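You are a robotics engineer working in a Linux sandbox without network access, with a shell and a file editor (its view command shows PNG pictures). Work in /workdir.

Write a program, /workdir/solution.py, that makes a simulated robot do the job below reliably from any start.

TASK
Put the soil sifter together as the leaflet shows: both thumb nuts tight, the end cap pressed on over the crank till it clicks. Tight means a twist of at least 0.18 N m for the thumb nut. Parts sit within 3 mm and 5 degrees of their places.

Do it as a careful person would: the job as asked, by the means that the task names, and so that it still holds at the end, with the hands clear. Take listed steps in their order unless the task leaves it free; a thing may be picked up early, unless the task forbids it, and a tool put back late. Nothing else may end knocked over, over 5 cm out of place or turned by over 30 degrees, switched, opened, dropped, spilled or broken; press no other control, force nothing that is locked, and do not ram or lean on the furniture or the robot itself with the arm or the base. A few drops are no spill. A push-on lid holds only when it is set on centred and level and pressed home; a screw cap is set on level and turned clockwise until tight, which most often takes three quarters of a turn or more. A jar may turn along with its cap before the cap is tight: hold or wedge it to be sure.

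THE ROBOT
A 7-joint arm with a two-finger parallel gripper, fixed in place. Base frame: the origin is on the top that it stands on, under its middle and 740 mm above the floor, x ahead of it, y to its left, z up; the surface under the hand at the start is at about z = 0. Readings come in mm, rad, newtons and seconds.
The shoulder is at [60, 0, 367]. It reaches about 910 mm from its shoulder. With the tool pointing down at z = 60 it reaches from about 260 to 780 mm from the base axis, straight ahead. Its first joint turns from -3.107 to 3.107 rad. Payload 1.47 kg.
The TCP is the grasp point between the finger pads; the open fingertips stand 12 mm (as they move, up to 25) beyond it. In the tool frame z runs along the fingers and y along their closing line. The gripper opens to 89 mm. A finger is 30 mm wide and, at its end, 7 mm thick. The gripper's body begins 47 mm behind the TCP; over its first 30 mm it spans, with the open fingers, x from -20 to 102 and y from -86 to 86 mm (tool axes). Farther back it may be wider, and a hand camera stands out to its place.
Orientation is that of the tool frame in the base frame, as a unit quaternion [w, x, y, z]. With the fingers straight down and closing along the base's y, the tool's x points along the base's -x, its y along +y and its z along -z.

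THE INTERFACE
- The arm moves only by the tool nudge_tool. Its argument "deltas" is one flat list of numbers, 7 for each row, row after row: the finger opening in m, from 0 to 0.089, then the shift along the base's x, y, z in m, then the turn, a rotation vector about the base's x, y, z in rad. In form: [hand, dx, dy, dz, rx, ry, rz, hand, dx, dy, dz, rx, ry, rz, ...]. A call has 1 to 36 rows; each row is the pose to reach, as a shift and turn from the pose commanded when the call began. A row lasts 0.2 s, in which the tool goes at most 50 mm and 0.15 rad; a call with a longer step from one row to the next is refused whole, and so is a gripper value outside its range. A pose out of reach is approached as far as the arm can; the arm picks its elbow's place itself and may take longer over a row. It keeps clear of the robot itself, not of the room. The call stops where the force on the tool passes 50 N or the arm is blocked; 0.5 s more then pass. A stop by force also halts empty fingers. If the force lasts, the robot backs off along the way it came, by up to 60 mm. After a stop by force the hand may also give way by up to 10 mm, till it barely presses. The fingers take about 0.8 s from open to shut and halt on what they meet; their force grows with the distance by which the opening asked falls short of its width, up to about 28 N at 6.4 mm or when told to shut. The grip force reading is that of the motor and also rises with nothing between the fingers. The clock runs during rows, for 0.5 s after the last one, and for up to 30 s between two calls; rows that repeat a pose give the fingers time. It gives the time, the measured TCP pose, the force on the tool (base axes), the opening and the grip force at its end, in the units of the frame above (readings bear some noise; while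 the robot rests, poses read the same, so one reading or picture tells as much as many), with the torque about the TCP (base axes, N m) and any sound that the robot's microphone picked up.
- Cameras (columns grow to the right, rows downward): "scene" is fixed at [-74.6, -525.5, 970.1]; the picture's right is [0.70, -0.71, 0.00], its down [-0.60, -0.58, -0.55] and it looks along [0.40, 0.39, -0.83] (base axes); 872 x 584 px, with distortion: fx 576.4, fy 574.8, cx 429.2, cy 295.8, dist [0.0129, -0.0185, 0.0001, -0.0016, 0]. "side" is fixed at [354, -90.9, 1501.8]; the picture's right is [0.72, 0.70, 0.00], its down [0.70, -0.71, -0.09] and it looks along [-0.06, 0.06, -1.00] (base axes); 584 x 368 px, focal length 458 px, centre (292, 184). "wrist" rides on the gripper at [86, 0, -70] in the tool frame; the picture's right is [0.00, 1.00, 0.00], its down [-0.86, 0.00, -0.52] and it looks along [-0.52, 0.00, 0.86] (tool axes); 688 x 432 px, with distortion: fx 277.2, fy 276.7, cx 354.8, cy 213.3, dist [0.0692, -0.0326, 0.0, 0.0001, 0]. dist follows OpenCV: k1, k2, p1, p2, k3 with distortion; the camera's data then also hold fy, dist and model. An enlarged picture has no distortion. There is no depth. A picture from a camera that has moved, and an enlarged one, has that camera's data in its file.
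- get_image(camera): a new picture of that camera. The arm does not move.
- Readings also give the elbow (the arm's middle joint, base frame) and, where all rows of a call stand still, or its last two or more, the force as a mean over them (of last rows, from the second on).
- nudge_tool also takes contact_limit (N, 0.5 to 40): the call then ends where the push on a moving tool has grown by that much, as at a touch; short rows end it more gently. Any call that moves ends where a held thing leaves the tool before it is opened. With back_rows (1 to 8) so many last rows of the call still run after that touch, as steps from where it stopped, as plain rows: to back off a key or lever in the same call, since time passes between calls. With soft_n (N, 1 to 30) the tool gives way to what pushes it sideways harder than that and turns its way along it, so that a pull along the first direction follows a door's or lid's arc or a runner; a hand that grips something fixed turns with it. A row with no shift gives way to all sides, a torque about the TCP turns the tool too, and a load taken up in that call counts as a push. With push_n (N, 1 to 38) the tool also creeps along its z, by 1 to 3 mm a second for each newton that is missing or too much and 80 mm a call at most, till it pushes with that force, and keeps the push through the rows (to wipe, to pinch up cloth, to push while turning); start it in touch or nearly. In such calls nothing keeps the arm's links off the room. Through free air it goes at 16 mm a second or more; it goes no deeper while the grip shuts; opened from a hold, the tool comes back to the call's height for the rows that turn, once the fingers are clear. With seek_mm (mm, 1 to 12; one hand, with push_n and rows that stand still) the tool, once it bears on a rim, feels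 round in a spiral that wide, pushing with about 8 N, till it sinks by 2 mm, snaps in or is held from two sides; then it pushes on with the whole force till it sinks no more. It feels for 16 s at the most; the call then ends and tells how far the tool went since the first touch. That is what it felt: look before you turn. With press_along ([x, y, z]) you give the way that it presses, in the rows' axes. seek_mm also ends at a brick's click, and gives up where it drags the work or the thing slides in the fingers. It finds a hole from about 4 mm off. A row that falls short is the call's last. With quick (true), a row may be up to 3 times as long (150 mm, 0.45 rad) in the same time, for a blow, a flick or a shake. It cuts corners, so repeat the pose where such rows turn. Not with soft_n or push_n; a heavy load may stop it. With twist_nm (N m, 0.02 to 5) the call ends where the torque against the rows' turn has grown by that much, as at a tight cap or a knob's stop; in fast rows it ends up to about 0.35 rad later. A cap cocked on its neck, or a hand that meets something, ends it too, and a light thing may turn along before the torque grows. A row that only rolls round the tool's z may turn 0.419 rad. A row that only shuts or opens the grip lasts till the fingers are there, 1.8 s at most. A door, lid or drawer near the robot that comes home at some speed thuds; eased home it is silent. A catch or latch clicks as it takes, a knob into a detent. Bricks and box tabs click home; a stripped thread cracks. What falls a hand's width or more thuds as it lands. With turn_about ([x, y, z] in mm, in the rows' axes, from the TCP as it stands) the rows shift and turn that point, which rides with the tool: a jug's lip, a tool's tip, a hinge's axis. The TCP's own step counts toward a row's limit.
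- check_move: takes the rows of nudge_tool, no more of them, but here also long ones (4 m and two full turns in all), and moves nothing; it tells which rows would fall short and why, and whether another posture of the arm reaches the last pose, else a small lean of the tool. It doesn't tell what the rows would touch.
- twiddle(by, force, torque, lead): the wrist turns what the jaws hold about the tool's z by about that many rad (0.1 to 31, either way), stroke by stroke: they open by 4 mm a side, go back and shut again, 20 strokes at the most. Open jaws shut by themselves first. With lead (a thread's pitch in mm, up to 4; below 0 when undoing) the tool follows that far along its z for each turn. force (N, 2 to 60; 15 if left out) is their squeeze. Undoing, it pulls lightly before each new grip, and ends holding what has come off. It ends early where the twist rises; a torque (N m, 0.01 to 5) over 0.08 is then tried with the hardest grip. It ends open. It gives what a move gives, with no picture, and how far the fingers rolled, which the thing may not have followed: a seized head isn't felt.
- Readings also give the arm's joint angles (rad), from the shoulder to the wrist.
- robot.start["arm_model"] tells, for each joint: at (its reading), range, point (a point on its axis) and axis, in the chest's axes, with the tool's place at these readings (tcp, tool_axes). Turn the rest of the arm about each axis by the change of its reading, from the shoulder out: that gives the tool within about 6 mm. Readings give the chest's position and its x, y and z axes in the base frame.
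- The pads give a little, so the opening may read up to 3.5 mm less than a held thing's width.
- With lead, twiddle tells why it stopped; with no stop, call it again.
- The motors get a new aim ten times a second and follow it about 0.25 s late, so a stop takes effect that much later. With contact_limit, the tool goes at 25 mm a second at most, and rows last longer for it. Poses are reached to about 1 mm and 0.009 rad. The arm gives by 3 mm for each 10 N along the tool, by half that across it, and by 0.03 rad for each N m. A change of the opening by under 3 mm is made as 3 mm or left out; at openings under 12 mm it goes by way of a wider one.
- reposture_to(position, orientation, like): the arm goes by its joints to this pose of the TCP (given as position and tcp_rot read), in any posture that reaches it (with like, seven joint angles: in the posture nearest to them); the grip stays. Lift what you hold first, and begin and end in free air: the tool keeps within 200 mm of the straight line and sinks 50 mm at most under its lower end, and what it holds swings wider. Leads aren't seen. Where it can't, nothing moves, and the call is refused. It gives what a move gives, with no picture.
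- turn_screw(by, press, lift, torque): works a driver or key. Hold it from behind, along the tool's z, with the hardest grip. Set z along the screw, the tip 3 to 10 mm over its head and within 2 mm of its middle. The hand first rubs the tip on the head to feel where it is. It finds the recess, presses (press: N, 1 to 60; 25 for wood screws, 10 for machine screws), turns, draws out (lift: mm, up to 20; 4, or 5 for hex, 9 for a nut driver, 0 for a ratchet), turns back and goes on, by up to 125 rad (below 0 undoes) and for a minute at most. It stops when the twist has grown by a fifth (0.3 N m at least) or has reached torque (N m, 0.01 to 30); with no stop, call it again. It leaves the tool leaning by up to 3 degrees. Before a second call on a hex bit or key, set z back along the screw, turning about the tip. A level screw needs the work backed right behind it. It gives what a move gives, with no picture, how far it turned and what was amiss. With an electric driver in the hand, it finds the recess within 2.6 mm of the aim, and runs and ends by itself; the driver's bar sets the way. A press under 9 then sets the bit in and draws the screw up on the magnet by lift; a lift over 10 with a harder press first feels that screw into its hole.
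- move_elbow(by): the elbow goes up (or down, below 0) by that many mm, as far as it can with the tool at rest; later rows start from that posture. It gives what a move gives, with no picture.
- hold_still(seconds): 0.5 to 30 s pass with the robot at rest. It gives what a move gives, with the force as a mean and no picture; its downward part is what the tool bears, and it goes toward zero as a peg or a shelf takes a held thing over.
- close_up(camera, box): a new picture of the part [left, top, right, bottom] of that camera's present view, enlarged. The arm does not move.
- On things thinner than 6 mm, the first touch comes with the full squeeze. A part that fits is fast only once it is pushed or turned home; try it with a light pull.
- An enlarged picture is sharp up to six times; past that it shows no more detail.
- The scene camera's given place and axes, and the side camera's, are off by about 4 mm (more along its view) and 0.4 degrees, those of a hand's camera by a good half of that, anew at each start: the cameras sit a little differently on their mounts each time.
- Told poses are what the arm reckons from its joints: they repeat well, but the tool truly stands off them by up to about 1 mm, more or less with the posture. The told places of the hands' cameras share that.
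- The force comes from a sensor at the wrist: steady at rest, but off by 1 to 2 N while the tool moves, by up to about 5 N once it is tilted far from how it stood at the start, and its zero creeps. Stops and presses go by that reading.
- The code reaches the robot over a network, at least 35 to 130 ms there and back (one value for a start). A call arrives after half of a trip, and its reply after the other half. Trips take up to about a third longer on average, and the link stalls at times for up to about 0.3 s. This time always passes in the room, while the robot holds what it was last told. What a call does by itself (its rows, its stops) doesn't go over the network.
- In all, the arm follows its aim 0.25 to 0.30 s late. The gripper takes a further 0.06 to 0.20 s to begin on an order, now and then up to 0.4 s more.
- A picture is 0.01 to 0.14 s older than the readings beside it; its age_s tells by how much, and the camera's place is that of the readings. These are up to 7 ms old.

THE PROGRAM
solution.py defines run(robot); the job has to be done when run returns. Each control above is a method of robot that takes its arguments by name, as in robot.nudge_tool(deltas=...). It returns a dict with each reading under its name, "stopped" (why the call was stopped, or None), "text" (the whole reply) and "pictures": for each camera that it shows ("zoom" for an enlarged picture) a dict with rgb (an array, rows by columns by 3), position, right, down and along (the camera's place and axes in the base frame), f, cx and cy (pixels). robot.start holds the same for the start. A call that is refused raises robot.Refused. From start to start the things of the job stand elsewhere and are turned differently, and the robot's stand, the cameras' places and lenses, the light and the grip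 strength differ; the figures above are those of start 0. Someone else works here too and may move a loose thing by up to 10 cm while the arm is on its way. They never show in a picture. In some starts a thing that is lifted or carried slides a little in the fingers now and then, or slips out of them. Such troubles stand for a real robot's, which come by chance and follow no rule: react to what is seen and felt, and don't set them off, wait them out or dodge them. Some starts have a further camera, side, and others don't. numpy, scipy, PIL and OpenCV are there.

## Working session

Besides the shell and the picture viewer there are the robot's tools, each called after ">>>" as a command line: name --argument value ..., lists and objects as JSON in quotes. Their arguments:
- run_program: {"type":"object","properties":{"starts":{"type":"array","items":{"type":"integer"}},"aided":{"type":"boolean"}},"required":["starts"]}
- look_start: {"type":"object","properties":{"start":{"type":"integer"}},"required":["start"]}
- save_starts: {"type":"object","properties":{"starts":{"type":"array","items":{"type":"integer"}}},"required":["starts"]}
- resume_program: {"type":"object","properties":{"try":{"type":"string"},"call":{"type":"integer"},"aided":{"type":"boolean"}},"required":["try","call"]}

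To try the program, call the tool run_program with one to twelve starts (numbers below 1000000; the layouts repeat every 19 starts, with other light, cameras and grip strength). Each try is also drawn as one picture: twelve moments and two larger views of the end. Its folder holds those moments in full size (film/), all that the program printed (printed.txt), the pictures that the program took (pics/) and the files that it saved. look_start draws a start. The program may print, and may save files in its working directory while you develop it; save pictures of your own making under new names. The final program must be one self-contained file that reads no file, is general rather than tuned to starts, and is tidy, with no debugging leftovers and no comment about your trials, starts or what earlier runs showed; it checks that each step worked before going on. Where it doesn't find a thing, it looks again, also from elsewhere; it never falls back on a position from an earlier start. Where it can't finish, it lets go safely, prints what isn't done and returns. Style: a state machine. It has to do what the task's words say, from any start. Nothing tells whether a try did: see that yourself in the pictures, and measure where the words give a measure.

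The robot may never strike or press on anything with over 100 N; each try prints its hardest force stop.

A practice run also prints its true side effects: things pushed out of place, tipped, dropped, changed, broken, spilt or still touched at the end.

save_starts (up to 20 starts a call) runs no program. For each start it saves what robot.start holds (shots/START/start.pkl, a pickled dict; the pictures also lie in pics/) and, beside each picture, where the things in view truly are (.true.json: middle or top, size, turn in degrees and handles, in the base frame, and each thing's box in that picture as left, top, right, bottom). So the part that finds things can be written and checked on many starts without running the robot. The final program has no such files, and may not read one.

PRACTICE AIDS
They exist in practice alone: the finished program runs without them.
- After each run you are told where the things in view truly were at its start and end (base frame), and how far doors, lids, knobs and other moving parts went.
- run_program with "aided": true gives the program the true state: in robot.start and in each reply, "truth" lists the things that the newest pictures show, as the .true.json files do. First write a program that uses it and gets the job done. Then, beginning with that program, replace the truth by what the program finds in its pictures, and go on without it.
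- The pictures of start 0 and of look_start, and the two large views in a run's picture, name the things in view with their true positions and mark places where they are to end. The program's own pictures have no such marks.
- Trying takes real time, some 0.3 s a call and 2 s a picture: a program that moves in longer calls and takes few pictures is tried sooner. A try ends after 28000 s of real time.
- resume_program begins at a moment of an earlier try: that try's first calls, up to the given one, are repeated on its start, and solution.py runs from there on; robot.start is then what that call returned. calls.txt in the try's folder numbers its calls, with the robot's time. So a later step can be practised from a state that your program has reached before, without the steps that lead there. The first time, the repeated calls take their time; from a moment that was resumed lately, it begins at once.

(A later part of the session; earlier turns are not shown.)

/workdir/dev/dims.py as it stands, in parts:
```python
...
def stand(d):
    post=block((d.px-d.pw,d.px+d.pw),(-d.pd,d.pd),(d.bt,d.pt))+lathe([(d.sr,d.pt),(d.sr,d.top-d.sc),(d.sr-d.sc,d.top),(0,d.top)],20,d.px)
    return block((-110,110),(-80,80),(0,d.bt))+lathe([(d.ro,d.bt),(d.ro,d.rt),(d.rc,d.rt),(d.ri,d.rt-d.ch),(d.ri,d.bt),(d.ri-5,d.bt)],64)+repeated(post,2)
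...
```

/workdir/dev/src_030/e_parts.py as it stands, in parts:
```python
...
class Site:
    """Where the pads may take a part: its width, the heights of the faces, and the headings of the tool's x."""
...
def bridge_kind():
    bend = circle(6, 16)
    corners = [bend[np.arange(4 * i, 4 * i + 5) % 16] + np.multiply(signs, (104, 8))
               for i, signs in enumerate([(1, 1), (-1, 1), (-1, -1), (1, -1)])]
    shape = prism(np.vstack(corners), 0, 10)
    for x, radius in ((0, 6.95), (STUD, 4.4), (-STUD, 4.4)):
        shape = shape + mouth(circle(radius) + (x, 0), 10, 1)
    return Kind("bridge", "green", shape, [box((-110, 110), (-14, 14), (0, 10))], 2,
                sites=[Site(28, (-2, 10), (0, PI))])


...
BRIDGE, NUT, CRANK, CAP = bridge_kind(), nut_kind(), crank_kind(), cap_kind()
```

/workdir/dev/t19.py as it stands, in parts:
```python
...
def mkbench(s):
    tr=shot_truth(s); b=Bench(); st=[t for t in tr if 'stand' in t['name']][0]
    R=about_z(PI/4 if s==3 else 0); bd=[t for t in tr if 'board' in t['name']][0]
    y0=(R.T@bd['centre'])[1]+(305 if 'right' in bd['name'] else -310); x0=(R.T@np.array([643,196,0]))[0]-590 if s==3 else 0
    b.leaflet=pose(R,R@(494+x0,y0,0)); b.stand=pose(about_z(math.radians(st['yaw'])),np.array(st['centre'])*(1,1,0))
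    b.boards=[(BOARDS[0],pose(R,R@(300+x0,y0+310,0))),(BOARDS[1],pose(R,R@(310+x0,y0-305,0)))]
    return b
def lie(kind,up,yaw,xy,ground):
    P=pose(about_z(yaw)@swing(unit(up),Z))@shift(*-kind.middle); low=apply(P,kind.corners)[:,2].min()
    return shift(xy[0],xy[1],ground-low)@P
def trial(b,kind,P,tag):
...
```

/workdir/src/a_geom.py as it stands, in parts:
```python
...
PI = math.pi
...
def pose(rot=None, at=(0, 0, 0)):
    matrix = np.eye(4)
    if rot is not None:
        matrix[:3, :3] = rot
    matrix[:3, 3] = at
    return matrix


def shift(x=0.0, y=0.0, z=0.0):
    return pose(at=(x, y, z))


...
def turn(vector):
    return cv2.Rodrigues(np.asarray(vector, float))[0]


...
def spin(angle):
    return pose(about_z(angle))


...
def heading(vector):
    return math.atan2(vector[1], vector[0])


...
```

```bash
cd /workdir && cat dev/t19.py; cat src/h_bench.py
```

```text
from data import *
def mkbench(s):
    tr=shot_truth(s); b=Bench(); st=[t for t in tr if 'stand' in t['name']][0]
    R=about_z(PI/4 if s==3 else 0); bd=[t for t in tr if 'board' in t['name']][0]
    y0=(R.T@bd['centre'])[1]+(305 if 'right' in bd['name'] else -310); x0=(R.T@np.array([643,196,0]))[0]-590 if s==3 else 0
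    b.leaflet=pose(R,R@(494+x0,y0,0)); b.stand=pose(about_z(math.radians(st['yaw'])),np.array(st['centre'])*(1,1,0))
    b.boards=[(BOARDS[0],pose(R,R@(300+x0,y0+310,0))),(BOARDS[1],pose(R,R@(310+x0,y0-305,0)))]
    return b
def lie(kind,up,yaw,xy,ground):
    P=pose(about_z(yaw)@swing(unit(up),Z))@shift(*-kind.middle); low=apply(P,kind.corners)[:,2].min()
    return shift(xy[0],xy[1],ground-low)@P
def trial(b,kind,P,tag):
    for p in b.parts: p.place=p.sits=None
    part=[p for p in b.parts if p.kind is kind][0]
    for p in b.parts:
        if p is part: break
        p.sits=p.seat
    part.place=P; t0=time.time(); h=Holds(b,part); g=next(h.grasps(),None); t1=time.time()
    if g is None: print(tag,'NO GRASP',f'{t1-t0:.1f}s'); return
    g,slide=g; T=P@g.tool; txt=f'{tag}: {t1-t0:.1f}s direct {g.direct} w {g.width} open {g.opening} lean {math.degrees(angle_between(T[:3,2],-Z)):.0f} camz {T[2,0]:.2f} slide {slide}'
    if not g.direct:
        c,up=h.landing(g.tool[None],g.width); e=next(h.touchdowns(g,T),None)
        if e is None: print(txt,'NO SPOT'); return
        D=h.touchdown(g,*e); Q=D@inverse(g.tool)
        txt+=f' | land cost {c[0]:.1f} part tilt {math.degrees(tilt(Q)):.0f} lean {math.degrees(angle_between(D[:3,2],-Z)):.0f} camz {D[2,0]:.2f} drop {apply(Q,kind.corners)[:,2].min()-9:.1f} at {e[0][:2]} {time.time()-t1:.1f}s'
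    print(txt,flush=True)
if __name__=='__main__':
    b=mkbench(0)
    for yaw in (0.3,2.5):
        trial(b,PADDLE,lie(PADDLE,PADDLE.rests[1],yaw,(406,-353),9),'paddle lying')
        trial(b,NUT,lie(NUT,X,yaw,(282,-505),0),'nut side')
        trial(b,NUT,lie(NUT,-Z,yaw,(382,-505),0),'nut upside')
        trial(b,NUT,lie(NUT,(0.8,0,1),yaw,(382,-505),0),'nut leaning')
        trial(b,CAP,lie(CAP,X,yaw,(458,-496),0),'cap side')
        trial(b,CAP,lie(CAP,-Z,yaw,(492,-499),0),'cap upside')
        trial(b,CRANK,lie(CRANK,Y,yaw,(499,-511),0),'crank side')
        trial(b,CRANK,lie(CRANK,CRANK.rests[0],yaw,(330,-292),9),'crank up')
        trial(b,DRUM,lie(DRUM,Z,yaw,(210,174),9),'drum under plate')
    b=mkbench(3)
    trial(b,CRANK,lie(CRANK,CRANK.rests[0],math.radians(-151),(847,-243),0),'crank far')
    trial(b,NUT,lie(NUT,(0.8,0,1),1,(763,-71),0),'nut far')
    trial(b,CAP,lie(CAP,Z,1,(707,-205),9),'cap far')
    b=mkbench(11)
    for yaw in (0.3,2.5,-1.5):
        trial(b,PADDLE,lie(PADDLE,PADDLE.rests[1],yaw,(301,-686),0),'paddle far lying')
        trial(b,CRANK,lie(CRANK,Y,yaw,(489,-622),0),'crank far side')


# ---------------------------------------------------------------- what is known of the table

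ROBOT_SCREEN = (block((-142, 142), (-134, 218), (0, 100)) + lathe([(0, 100), (70, 100), (70, 300), (0, 300)], 12, 60)).bare()
KEEP_OUT = [box((206, 600), (-3000, 3000), (0, 2000)), box((-2000, 600), (-1000, -630), (0, 2000)), tube(0, 135, (0, 600), 108, 555)]
LOW_AIR = box((-3000, 3000), (-3000, 3000), (0, 25))
GOOD_FIT = 0.58
BEARING = 123.0


class Part:
    """One part of the sifter, with its seat and some heights of its origin in the stand's frame.

    It is aimed at its mate from the height hover, led over to its own seat at the height threaded,
    and stops by itself at the height rest. play is the step in which it feels for its way in. It is
    let go bias mm toward the knob, against the lean that the crank's weight gives the shaft.
    """

    def __init__(self, kind, seat, hover, mate=None, threaded=None, rest=None, play=1.0, bias=0.0):
        self.kind, self.seat, self.hover, self.mate = kind, seat, hover, mate
        self.threaded, self.rest, self.play, self.bias = threaded, rest or seat[2, 3], play, bias
        self.place = self.sits = self.near = None
        self.doubt, self.done, self.setbacks, self.moves, self.failed = 0.0, False, 0, 0, []

    def somewhere(self, near, doubt):
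        """Notes that the part lies loose within some distance of a point."""
        self.place, self.sits, self.done, self.near, self.doubt = None, None, False, near, doubt


def parts_list():
    """The leaflet's steps. The stand's x runs along the bridge, and its y points to the crank's knob."""
    drum = Part(DRUM, shift(0, 0, 58) @ spin(PI), 152, bias=0.8)
    paddle = Part(PADDLE, shift(0, 0, 78), 152, drum)
    return [drum, Part(MESH, shift(0, 0, 71), 152, drum), paddle, Part(BRIDGE, shift(0, 0, 118), 182, paddle, 143, play=0.8, bias=-0.4),
            Part(NUT, shift(-STUD, 0, 128), 158, rest=135), Part(NUT, shift(STUD, 0, 128), 158, rest=135),
            Part(CRANK, shift(0, 0, 137) @ spin(PI / 2), 180, paddle, 141, play=0.5, bias=-1.3),
            Part(CAP, shift(0, 0, 155), 184, paddle, 159.5, 156.3)]


class Bench:
    """Where the fixtures, the stand and the parts are thought to be."""

    def __init__(self):
        self.stand = self.leaflet = None
        self.boards, self.parts = [], parts_list()

    def part(self, kind):
        return next(part for part in self.parts if part.kind is kind)

    def whereabouts(self, part):
        return part.near if part.sits is None else apply(self.stand @ part.sits, part.kind.middle)

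    def placed(self, but=None):
        """The stand and the parts that were seen from near, as kinds and poses."""
        parts = [(part.kind, part.place if part.sits is None else self.stand @ part.sits) for part in self.parts if part is not but]
        return [(STAND, self.stand)] + [entry for entry in parts if entry[1] is not None]

    def ground(self):
        return [TABLE] + [kind.solids[0].moved(place) for kind, place in self.boards]

    def walls(self):
        """The leaflet, and the room behind it and far to its sides, which the arm keeps out of."""
        return [solid.moved(self.leaflet) for solid in LEAFLET.solids + KEEP_OUT]

    def things(self, but=None):
        solids = self.walls() + [solid.moved(place) for kind, place in self.boards for solid in kind.solids[1:]]
        solids += [solid.moved(place) for kind, place in self.placed(but) for solid in kind.solids]
        for part in self.parts:
            if part is not but and part.place is None and part.sits is None and part.near is not None:
                solids.append(tube(0, part.kind.radius + 10, (0, 25 + part.kind.corners[:, 2].max()), *part.near[:2]))
        return solids

    def planner(self, opening, but=None, load=None):
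        return Planner([TABLE, LOW_AIR] + self.things(but), opening, load)

    def screens(self, point, but=None):
        """The surfaces near a point that may hide something there."""
        near = [kind.shape.moved(place).bare() for kind, place in self.placed(but) if norm((place[:3, 3] - point)[:2]) < 120 + kind.radius]
        return sum(near, ROBOT_SCREEN)

    def within(self, points):
        """Which points lie in the working area."""
        local = apply(inverse(self.leaflet), points)
        ahead, aside = local[..., 0], np.abs(local[..., 1])
        return (ahead > -480) & (aside < 625) & (ahead < np.where(aside < 215, 5, 200)) & (range_from(local, (108, 555, 0)) > 135)


def range_from(points, point):
    return np.linalg.norm((points - point)[..., :2], axis=-1)


class Scout:
    """Finds the fixtures and the parts with the hand camera."""

    def __init__(self, arm, eye, bench):
        self.arm, self.eye, self.bench = arm, eye, bench
        self.cast = self.overview = None

    def sweep(self, planner):
        """Wide pictures from high up, all round the robot's front."""
        views, side = [], math.copysign(PI / 2, self.arm.q[6])
        for outward in np.linspace(-1.5, 1.5, 6):
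            station = self.eye.station(SHOULDER * (1, 1, 0) + 360 * direction(outward), 510, outward - side, 0, 0.35)
            if self.arm.travel(planner, station):
                views.append(self.eye.shoot())
        if len(views) < 3:
            raise Setback("could not look round")
        return views

    def look(self, point, radius, count, but=None, earlier=()):
        """Pictures of a ball of the room from several directions."""
        views, planner = list(earlier), self.bench.planner(self.arm.opening)
        for _ in range(count):
            views.append(self.eye.visit(planner, point, radius, views, self.bench.things(but)))
        return views

    def find_stand(self, views, middle, half):
        found = guesses(STAND, views, self.cast, middle, half, ROBOT_SCREEN, lambda points: range_from(points, middle) < half, (0,))
        place, score = locate(STAND, views, [place for _, place in found[:6]], ROBOT_SCREEN)
        if score < 0.5:
            raise Setback("the stand is not to be seen")
        return pose(about_z(heading(place[:3, 0])), place[:3, 3] * (1, 1, 0))

    def find_fixtures(self, views):
        """Finds the boards on either side of the stand, and the leaflet behind them."""
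        bench, boards = self.bench, []
        middle, screen = bench.stand[:3, 3], ROBOT_SCREEN + STAND.shape.moved(bench.stand)

        def beside(points):
            apart = [range_from(points, board[:3, 3]) > 450 for board in boards]
            return np.all([range_from(points, middle) > 200, range_from(points, middle) < 440] + apart, 0)

        for _ in BOARDS:
            boards.append(guesses(BOARDS[0], views, self.cast, middle, 620, ROBOT_SCREEN, beside, (0,))[0][1])
        boards.sort(key=lambda board: -heading(board[:3, 3] - SHOULDER))
        ahead = heading(boards[0][:3, 3] - boards[1][:3, 3]) - PI / 2
        boards = [board @ spin(PI / 2 * round(wrap(ahead - heading(board[:3, 0])) / (PI / 2))) for board in boards]
        bench.boards = [(kind, fit(kind.shape, board, views, (20, 10, 5, 3), (30, 30, 0.3, 0.002, 0.002, 0.3), screen)[0])
                        for kind, board in zip(BOARDS, boards)]
        between = pose(about_z(ahead), np.mean([place[:3, 3] for _, place in bench.boards], 0))
        tries = [between @ shift(x, y) @ spin(angle) for x in (175, 205) for y in (-25, 0, 25) for angle in (-0.03, 0.03)]
        fits = [fit(LEAFLET.shape, place, views, (24, 12, 6, 3), (40, 40, 0.3, 0.003, 0.003, 0.1), screen, 200) for place in tries]
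        bench.leaflet, score = max(fits, key=lambda result: result[1])
        if score < 0.4:
            raise Setback("the leaflet is not to be seen")

    def survey(self):
        """Finds the stand and the fixtures, calibrates the camera on the stand, and notes where the parts seem to lie."""
        bench = self.bench
        views = self.sweep(Planner([box((-3000, 3000), (-3000, 3000), (0, 300))]) if bench.leaflet is None else bench.planner(FULL_OPENING))
        self.cast, self.overview = colour_cast(views), views
        bench.stand = self.find_stand(views, 300 * X, 700)
        self.find_fixtures(views)
        for part in bench.parts:
            part.somewhere(self.spot(part, views, bench.stand[:3, 3], 700, []), 15)
        close = self.look(apply(bench.stand, STAND.middle), STAND.radius + 20, 3)
        bench.stand, self.eye.mount = calibrate(STAND.shape, self.find_stand(close, bench.stand[:3, 3], 260), close + views, self.eye.mount)
        self.find_fixtures(views)

    def allowed(self, part, middle, radius, shunned):
        """A test for the points at which a part may be: not where its twin is, nor where it was sought in vain."""
        twins = [self.bench.whereabouts(other) for other in self.bench.parts if other.kind is part.kind and other is not part]
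        barred = [(point, 22) for point in twins if point is not None]
        barred += [(point, part.kind.radius / 2 + 20 + radius / 12) for point in shunned]
        return lambda points: np.all([self.bench.within(points), range_from(points, middle) < radius]
                                     + [range_from(points, point) > apart for point, apart in barred], 0)

    def candidates(self, part, views, middle, radius, shunned):
        """First guesses at a part's pose within a radius of a point, the best first."""
        bench, kind = self.bench, part.kind
        screen, grounds = ROBOT_SCREEN + LEAFLET.shape.moved(bench.leaflet).bare(), (0, BOARD_TOP, 21)
        if radius < 300 and range_from(middle, bench.stand[:3, 3]) < 110 + radius and part.setbacks > (2 if kind is BRIDGE else 0):
            grounds += (58, 75, 110, 128)
        else:
            screen += STAND.shape.moved(bench.stand).bare()
        grounds = grounds if radius < 300 else (15 if kind is BRIDGE else 5,)
        allowed = self.allowed(part, middle, radius, shunned)
        return guesses(kind, views, self.cast, middle, radius + kind.radius / 2 + 35, screen, allowed, grounds)

    def spot(self, part, views, middle, radius, shunned):
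        """The likeliest point for a part in some pictures, or None."""
        contrast, place = self.candidates(part, views, middle, radius, shunned)[0]
        return apply(place, part.kind.middle) if contrast > 0.1 else None

    def identify(self, part, point, hints):
        """The pose of a part that lies near a point, from two or three near views; None if it is not there."""
        kind = part.kind
        radius = kind.radius + (35 if kind is CRANK else 22)
        views = self.look(point, radius, 2, part)
        for last in (False, True):
            found = self.candidates(part, views, point, kind.radius / 2 + 25, [])
            tries = list(hints) + [place for contrast, place in found if contrast > found[0][0] / 2 >= 0.05]
            if not tries:
                break
            place, score = locate(kind, views, tries, self.bench.screens(point, part))
            if score > (GOOD_FIT if last else GOOD_FIT + 0.07):
                return place
            if not last:
                views = self.look(apply(tries[0], kind.middle), radius, 1, part, views)
        return None

    def inspect(self, part, point, hints=()):
        """Looks at a point from near, and notes the part's pose if it is there."""
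        part.somewhere(point, 15)
        place = None
        with contextlib.suppress(OutOfSight):
            place = self.identify(part, point, hints)
        part.somewhere(None if place is None else apply(place, part.kind.middle), 15)
        part.place = place
        return place is not None

    def try_tumbled(self, part, views, point):
        """Seeks a large part by its edges alone, in any attitude."""
        bench, kind = self.bench, part.kind
        views = self.look(point, 150, 1, part, views)
        known = sum((other.shape.moved(place) for other, place in bench.placed(part)), ROBOT_SCREEN)
        found = tumbled_guesses(kind, views, self.cast, point, known, bench.within)
        place, score = locate(kind, views, [place for _, place in found[:40]], known.bare())
        return score > 0.45 and self.inspect(part, apply(place, kind.middle), [place])

    def try_spots(self, part, views, middle, radius, count, shunned):
        """Inspects the likeliest points for a part in some pictures, until it is found."""
        for _ in range(count):
            point = self.spot(part, views, middle, radius, shunned)
            if point is None:
                break
            if self.inspect(part, point):
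                return True
            shunned = shunned + [point]
        return False

    def confirm(self, part):
        """Inspects a part where the survey showed it, or else at the next likeliest points."""
        near = part.near
        if not self.inspect(part, near) and not self.try_spots(part, self.overview, self.bench.stand[:3, 3], 700, 2, [near]):
            part.somewhere(near, 150)

    def search(self, part):
        """Looks for a loose part: where it is thought to be, round about there, and then all over the table."""
        near, middle = part.near, apply(self.bench.stand, STAND.middle)
        if near is not None:
            if part.doubt < 30 and self.inspect(part, near):
                return
            with contextlib.suppress(OutOfSight):
                views = self.look(near, 150, 2, part)
                if self.try_spots(part, views, near, 170, 2, []) or part.kind.radius > 40 and self.try_tumbled(part, views, near):
                    return
        if not self.try_spots(part, self.sweep(self.bench.planner(self.arm.opening)), middle, 700, 3 + part.setbacks, []):
            part.somewhere(middle if near is None else None, 150)
            raise Setback(f"the {part.kind.name} is not to be seen")

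    def track_stand(self, views):
        """Fits the stand anew; false if it is not near where it was."""
        bench = self.bench
        level = pose(about_z(heading(bench.stand[:3, 0])), bench.stand[:3, 3] * (1, 1, 0))
        others = sum((kind.shape.moved(place).bare() for kind, place in bench.placed()[1:]), ROBOT_SCREEN)
        fits = [fit(STAND.shape, level, views, reaches, (10, 10, 1, 0.002, 0.002, 0.1), others)
                for reaches in ((2.5, 1.5), (6, 3, 1.5), (20, 10, 5, 3, 1.5))]
        place, score = max(fits, key=lambda result: result[1] - min(0.08, 0.02 * gap(result[0], level)[0]))
        if score > 0.5:
            bench.stand = place
        return score > 0.5

    def review_stand(self):
        """Looks at the stand from two sides; if it was moved, finds it again and keeps to the same end of it."""
        bench = self.bench
        views = self.look(apply(bench.stand, STAND.middle), STAND.radius + 70, 2)
        if not self.track_stand(views):
            place = self.find_stand(views, bench.stand[:3, 3], 300)
            bench.stand = place if place[:3, 0] @ bench.stand[:3, 0] > 0 else place @ spin(PI)
            self.track_stand(views)

    def track_sitting(self, part, views, free=0.3):
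        """Fits a part that was put in anew; gives the share of its edges that agree. The shaft may lean under the crank."""
        bench, tries = self.bench, [(0.0, part.sits)]
        if part.kind is NUT:
            tries += [(0.0, part.sits @ spin(angle)) for angle in (-PI / 18, PI / 18)]
        elif part.kind in (PADDLE, CRANK, CAP) and bench.part(CRANK).sits is not None:
            tries += [(abs(lean) / 4, shift(z=BEARING) @ pose(turn(-lean * X)) @ shift(z=-BEARING) @ part.sits)
                      for lean in (-0.035, 0.035, 0.07, 0.11)]
        screens = bench.screens(bench.whereabouts(part), part)
        fits = [(toll, *fit(part.kind.shape, bench.stand @ sits, views, (4, 2, 1.2), (2, 2, free, 0.02, 0.02, 0.1), screens))
                for toll, sits in tries]
        _, place, score = max(fits, key=lambda result: result[2] - result[0])
        if score > 0.4:
            part.sits = inverse(bench.stand) @ place
        return score
```

```bash
cd /workdir && cp -r src dev/src_041 && python - <<'E'
import re
p='src/e_parts.py'; s=open(p).read()
s=s.replace("""                sites=[Site(28, (-2, 10), (0, PI))])""","""                sites=[Site(28, (-2, 10), (0, PI), x) for x in (0, 40, -40, 80, -80)])""")
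open(p,'w').write(s)
E
cat dev/data.py | head -30; cat > dev/t34.py <<'E'
from t19 import *
b=mkbench(7)
print(b.stand[:3,3], math.degrees(heading(b.stand[:3,0])), b.leaflet[:3,3])
for yaw in np.arange(0,PI,0.5):
    trial(b,BRIDGE,lie(BRIDGE,Z,yaw,(300,300),9),f'board {yaw}')
for yaw in (1.2,1.57,1.9):
    trial(b,BRIDGE,lie(BRIDGE,Z,yaw,(441,-126),0),f'table {yaw}')
for off in (20,35,50):
  for yaw in (0.6,1.57):
    P=b.stand@spin(yaw)@shift(0,off,110)
    trial(b,BRIDGE,P,f'rim {off} {yaw}')
E
cd dev && time python t34.py
```

```text
from lib import *
NAMES={'sifter stand':STAND,'sifter drum':DRUM,'blue mesh':MESH,'red paddle':PADDLE,'green bridge':BRIDGE,'crank':CRANK,'thumb nut':NUT,'yellow end cap':CAP}
RUNS={int(d.split('start')[1]):d for d in sorted(glob.glob('/workdir/runs/01[2-4]_start*')) if os.path.exists(d+'/log.pkl')}
def load(s): return pickle.load(open(RUNS[s]+'/log.pkl','rb'))
from tr import truth as shot_truth
def truths(s):
    log,tr=load(s); names={t['name'] for t in tr}
    return tr+[t for t in shot_truth(s%19) if t['name'] not in names]
_st=pickle.load(open('/workdir/shots/0/start.pkl','rb'))
OT=pose((inverse(reading_pose(_st))@camera_pose(_st['pictures']['wrist']))[:3,:3],(86,0,-69.5))
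def mkview(p,mount=None,opening=89): return View(p,camera_pose(p)@inverse(OT),OT if mount is None else mount,opening)
[ 335. -116.    0.] 83.0 [ 494. -137.    0.]
board 0.0: 0.1s direct True w 28 open 54.0 lean 0 camz 0.00 slide [0. 0. 0.]
board 0.5: 0.0s direct True w 28 open 54.0 lean 0 camz 0.00 slide [0. 0. 0.]
board 1.0: 0.0s direct True w 28 open 54.0 lean 0 camz 0.00 slide [0. 0. 0.]
board 1.5: 0.0s direct True w 28 open 54.0 lean 0 camz 0.00 slide [0. 0. 0.]
board 2.0: 0.0s direct True w 28 open 54.0 lean 0 camz 0.00 slide [0. 0. 0.]
board 2.5: 0.0s direct True w 28 open 54.0 lean 0 camz 0.00 slide [0. 0. 0.]
board 3.0: 0.0s direct True w 28 open 54.0 lean 0 camz 0.00 slide [0. 0. 0.]
table 1.2 NO GRASP 0.6sTraceback (most recent call last):
  File "/workdir/dev/t34.py", line 7, in <module>
    trial(b,BRIDGE,lie(BRIDGE,Z,yaw,(441,-126),0),f'table {yaw}')
    ~~~~~^^^^^^^^^^^^^^^^^^^^^^^^^^^^^^^^^^^^^^^^^^^^^^^^^^^^^^^^
  File "/workdir/dev/t19.py", line 24, in trial
    D=h.touchdown(g,*e); Q=D@inverse(g.tool)
TypeError: Value after * must be an iterable, not functools.partial

real	0m2.838s
user	0m2.586s
sys	0m0.201s
```

```bash
cd /workdir && for s in 254 256 246; do echo == $s; grep -n "bridge" runs/040_start$s/log.txt | tail -12; done; ls runs/040_start254
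```

```text
== 254
196:[ 704.5 #427]   guess bridge half 170 contrast 0.62 at [ 443. -127.    5.] 2.9s
197:[ 704.5 #427]   locate bridge v88 score 0.74 0.4s at [ 441.  -126.     4.1] yaw 84.1 tilt 6.6 | err [-0.  -0.  -0.9] true yaw -96.0 tilt 0
198:[ 704.5 #427] PICK bridge q [-0.4  0.2  0.3  2.3 -0.1  0.6 -0.9] real 1105
199:[ 704.5 #427] SETBACK found no way to take the bridge
200:[ 704.5 #427] RECOVER bridge q [-0.4  0.2  0.3  2.3 -0.1  0.6 -0.9] real 1106
201:[ 711.5 #428] FIND bridge q [-0.4  0.1  0.3  2.3 -0.   0.8 -1. ] real 1110
202:[ 720.1 #435]   guess bridge half 170 contrast 0.63 at [ 443. -126.    5.] 3.0s
203:[ 720.1 #435]   locate bridge v90 score 0.83 0.4s at [ 441.2 -125.9    4.4] yaw 84.1 tilt 7.1 | err [ 0.2  0.1 -0.6] true yaw -96.0 tilt 0
204:[ 720.1 #435] PICK bridge q [-1.6  0.   1.2  2.4 -0.   0.7  1.3] real 1123
205:[ 720.1 #435] SETBACK found no way to take the bridge
206:[ 720.1 #435] RECOVER bridge q [-1.6  0.   1.2  2.4 -0.   0.7  1.3] real 1123
207:[ 720.1 #435] GIVE_UP bridge q [-1.6  0.   1.2  2.4 -0.   0.7  1.3] real 1123
== 256
204:[ 718.6 #429]   locate bridge v112 score 0.86 0.4s at [355.9 116.6 114.9] yaw 154.8 tilt 0.4 | err [-1.1 -1.4 -0.1] true yaw -25.0 tilt 0
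205:[ 718.6 #429] PICK bridge q [ 0.2 -0.1  0.3  2.3  0.   0.9 -0.2] real 1149
206:[ 718.6 #429] SETBACK found no way to take the bridge
207:[ 718.6 #429] RECOVER bridge q [ 0.2 -0.1  0.3  2.3  0.   0.9 -0.2] real 1150
208:[ 718.6 #429] REVIEW bridge q [ 0.2 -0.1  0.3  2.3  0.   0.9 -0.2] real 1150
210:[ 728.7 #436] FIND bridge q [-0.2 -0.3  0.   2.5  0.   1.   0.9] real 1157
211:[ 735.6 #443]   guess bridge half 170 contrast 0.58 at [355. 117. 115.] 2.8s
212:[ 735.6 #443]   locate bridge v115 score 0.86 0.4s at [355.7 116.5 114.9] yaw 154.8 tilt 0.5 | err [-1.3 -1.5 -0.1] true yaw -25.0 tilt 0
213:[ 735.6 #443] PICK bridge q [ 0.2 -0.1  0.2  2.3  0.   0.9 -0.2] real 1165
214:[ 735.6 #443] SETBACK found no way to take the bridge
215:[ 735.6 #443] RECOVER bridge q [ 0.2 -0.1  0.2  2.3  0.   0.9 -0.2] real 1165
216:[ 735.6 #443] GIVE_UP bridge q [ 0.2 -0.1  0.2  2.3  0.   0.9 -0.2] real 1165
== 246
243:[ 848.2 #533]   locate bridge v140 score 0.75 0.5s at [322.7 -34.8 119. ] yaw 164.1 tilt 18.1 | err [ 0.7  1.2 -0. ] true yaw -16.0 tilt 161
244:[ 848.2 #533] PICK bridge q [ 0.  -0.3  0.   2.5  0.   0.9 -0.5] real 1250
245:[ 848.2 #533] SETBACK found no way to take the bridge
246:[ 848.2 #533] RECOVER bridge q [ 0.  -0.3  0.   2.5  0.   0.9 -0.5] real 1250
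247:[ 848.2 #533] REVIEW bridge q [ 0.  -0.3  0.   2.5  0.   0.9 -0.5] real 1250
249:[ 858.0 #540] FIND bridge q [-0.7 -0.2  0.1  2.4  0.   1.   0.5] real 1257
250:[ 864.9 #547]   guess bridge half 170 contrast 0.57 at [327. -36. 115.] 3.0s
251:[ 864.9 #547]   locate bridge v143 score 0.76 0.5s at [322.7 -34.8 119. ] yaw 164.1 tilt 18.1 | err [ 0.7  1.2 -0. ] true yaw -16.0 tilt 161
252:[ 864.9 #547] PICK bridge q [ 0.  -0.3  0.   2.5  0.   0.9 -0.5] real 1265
253:[ 864.9 #547] SETBACK found no way to take the bridge
254:[ 864.9 #547] RECOVER bridge q [ 0.  -0.3  0.   2.5  0.   0.9 -0.5] real 1265
255:[ 864.9 #547] GIVE_UP bridge q [ 0.  -0.3  0.   2.5  0.   0.9 -0.5] real 1265
calls.txt
film
film.png
log.txt
pics
printed.txt
solution.py
v001.jpg
v002.jpg
v003.jpg
v004.jpg
v005.jpg
v006.jpg
v007.jpg
v008.jpg
v009.jpg
v010.jpg
v011.jpg
v012.jpg
v013.jpg
v014.jpg
v015.jpg
v016.jpg
v017.jpg
v018.jpg
v019.jpg
v020.jpg
v021.jpg
v022.jpg
v023.jpg
v024.jpg
v025.jpg
v026.jpg
v027.jpg
v028.jpg
v029.jpg
v030.jpg
v031.jpg
v032.jpg
v033.jpg
v034.jpg
v035.jpg
v036.jpg
v037.jpg
v038.jpg
v039.jpg
v040.jpg
v041.jpg
v042.jpg
v043.jpg
v044.jpg
v045.jpg
v046.jpg
v047.jpg
v048.jpg
v049.jpg
v050.jpg
v051.jpg
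v052.jpg
v053.jpg
v054.jpg
v055.jpg
v056.jpg
v057.jpg
v058.jpg
v059.jpg
v060.jpg
v061.jpg
v062.jpg
v063.jpg
v064.jpg
v065.jpg
v066.jpg
v067.jpg
v068.jpg
v069.jpg
v070.jpg
v071.jpg
v072.jpg
v073.jpg
v074.jpg
v075.jpg
v076.jpg
v077.jpg
v078.jpg
v079.jpg
v080.jpg
v081.jpg
v082.jpg
v083.jpg
v084.jpg
v085.jpg
v086.jpg
v087.jpg
v088.jpg
v089.jpg
v090.jpg
```

```bash
cd /workdir/dev && sed -i 's/D=h.touchdown(g,\*e);/D=e(g);/; s/at {e\[0\]\[:2\]}/at {D[:2,3].round()}/' t19.py && cat > t34.py <<'E'
from t19 import *
b=mkbench(7)
print(b.stand[:3,3], math.degrees(heading(b.stand[:3,0])), b.leaflet[:3,3])
for yaw in (1.3,1.466,1.57):
    trial(b,BRIDGE,lie(BRIDGE,Z,yaw,(441,-126),0),f'table {yaw}')
for off in (20,35,50):
  for yaw in (0.6,1.57):
    P=b.stand@spin(yaw)@shift(0,off,110)
    trial(b,BRIDGE,P,f'rim {off} {yaw}')
b=mkbench(256%19); print(b.stand[:3,3])
trial(b,BRIDGE,shift(356,117,110)@spin(math.radians(155)),'256')
b=mkbench(246%19); print(b.stand[:3,3])
for sg in (1,-1):
    trial(b,BRIDGE,shift(322.7,-34.8,119)@spin(math.radians(164))@pose(turn(sg*0.32*X))@shift(z=-5),'246')
E
time python t34.py
```

```text
[ 335. -116.    0.] 83.0 [ 494. -137.    0.]
table 1.3 NO GRASP 0.5s
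table 1.466: 1.3s direct False w 28 open 37.0 lean 0 camz 0.00 slide [0. 0. 0.] | land cost 0.0 part tilt 0 lean 0 camz 0.00 drop -0.0 at [360. 141.] 0.0s
table 1.57: 1.1s direct False w 28 open 44.0 lean 0 camz 0.00 slide [0. 0. 0.] | land cost 0.0 part tilt 0 lean 0 camz 0.00 drop -0.0 at [360. 141.] 0.0s
rim 20 0.6: 3.3s direct False w 28 open 54.0 lean 10 camz 0.17 slide [0. 0. 0.] | land cost 0.0 part tilt 0 lean 10 camz 0.17 drop -0.0 at [338. 272.] 0.0s
rim 20 1.57: 4.3s direct False w 28 open 54.0 lean 0 camz 0.00 slide [0. 0. 0.] | land cost 0.0 part tilt 0 lean 0 camz 0.00 drop -0.0 at [406. 153.] 0.1s
rim 35 0.6: 3.3s direct False w 28 open 54.0 lean 0 camz 0.00 slide [0. 0. 0.] | land cost 0.0 part tilt 0 lean 0 camz 0.00 drop -0.0 at [383. 193.] 0.0s
rim 35 1.57: 4.5s direct False w 28 open 54.0 lean 0 camz 0.00 slide [0. 0. 0.] | land cost 0.0 part tilt 0 lean 0 camz 0.00 drop -0.0 at [406. 153.] 0.1s
rim 50 0.6: 3.5s direct False w 28 open 54.0 lean 0 camz 0.00 slide [0. 0. 0.] | land cost 0.0 part tilt 0 lean 0 camz 0.00 drop -0.0 at [383. 193.] 0.0s
rim 50 1.57: 4.1s direct False w 28 open 54.0 lean 0 camz 0.00 slide [0. 0. 0.] | land cost 0.0 part tilt 0 lean 0 camz 0.00 drop -0.0 at [314. 233.] 0.0s
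[341.  81.   0.]
256: 3.6s direct False w 28 open 54.0 lean 0 camz 0.00 slide [0. 0. 0.] | land cost 0.0 part tilt 0 lean 0 camz 0.00 drop -0.0 at [188. 378.] 0.1s
[314. -59.   0.]
246 NO GRASP 0.0s
246 NO GRASP 0.0s
real	0m30.314s
user	0m29.619s
sys	0m0.246s
```

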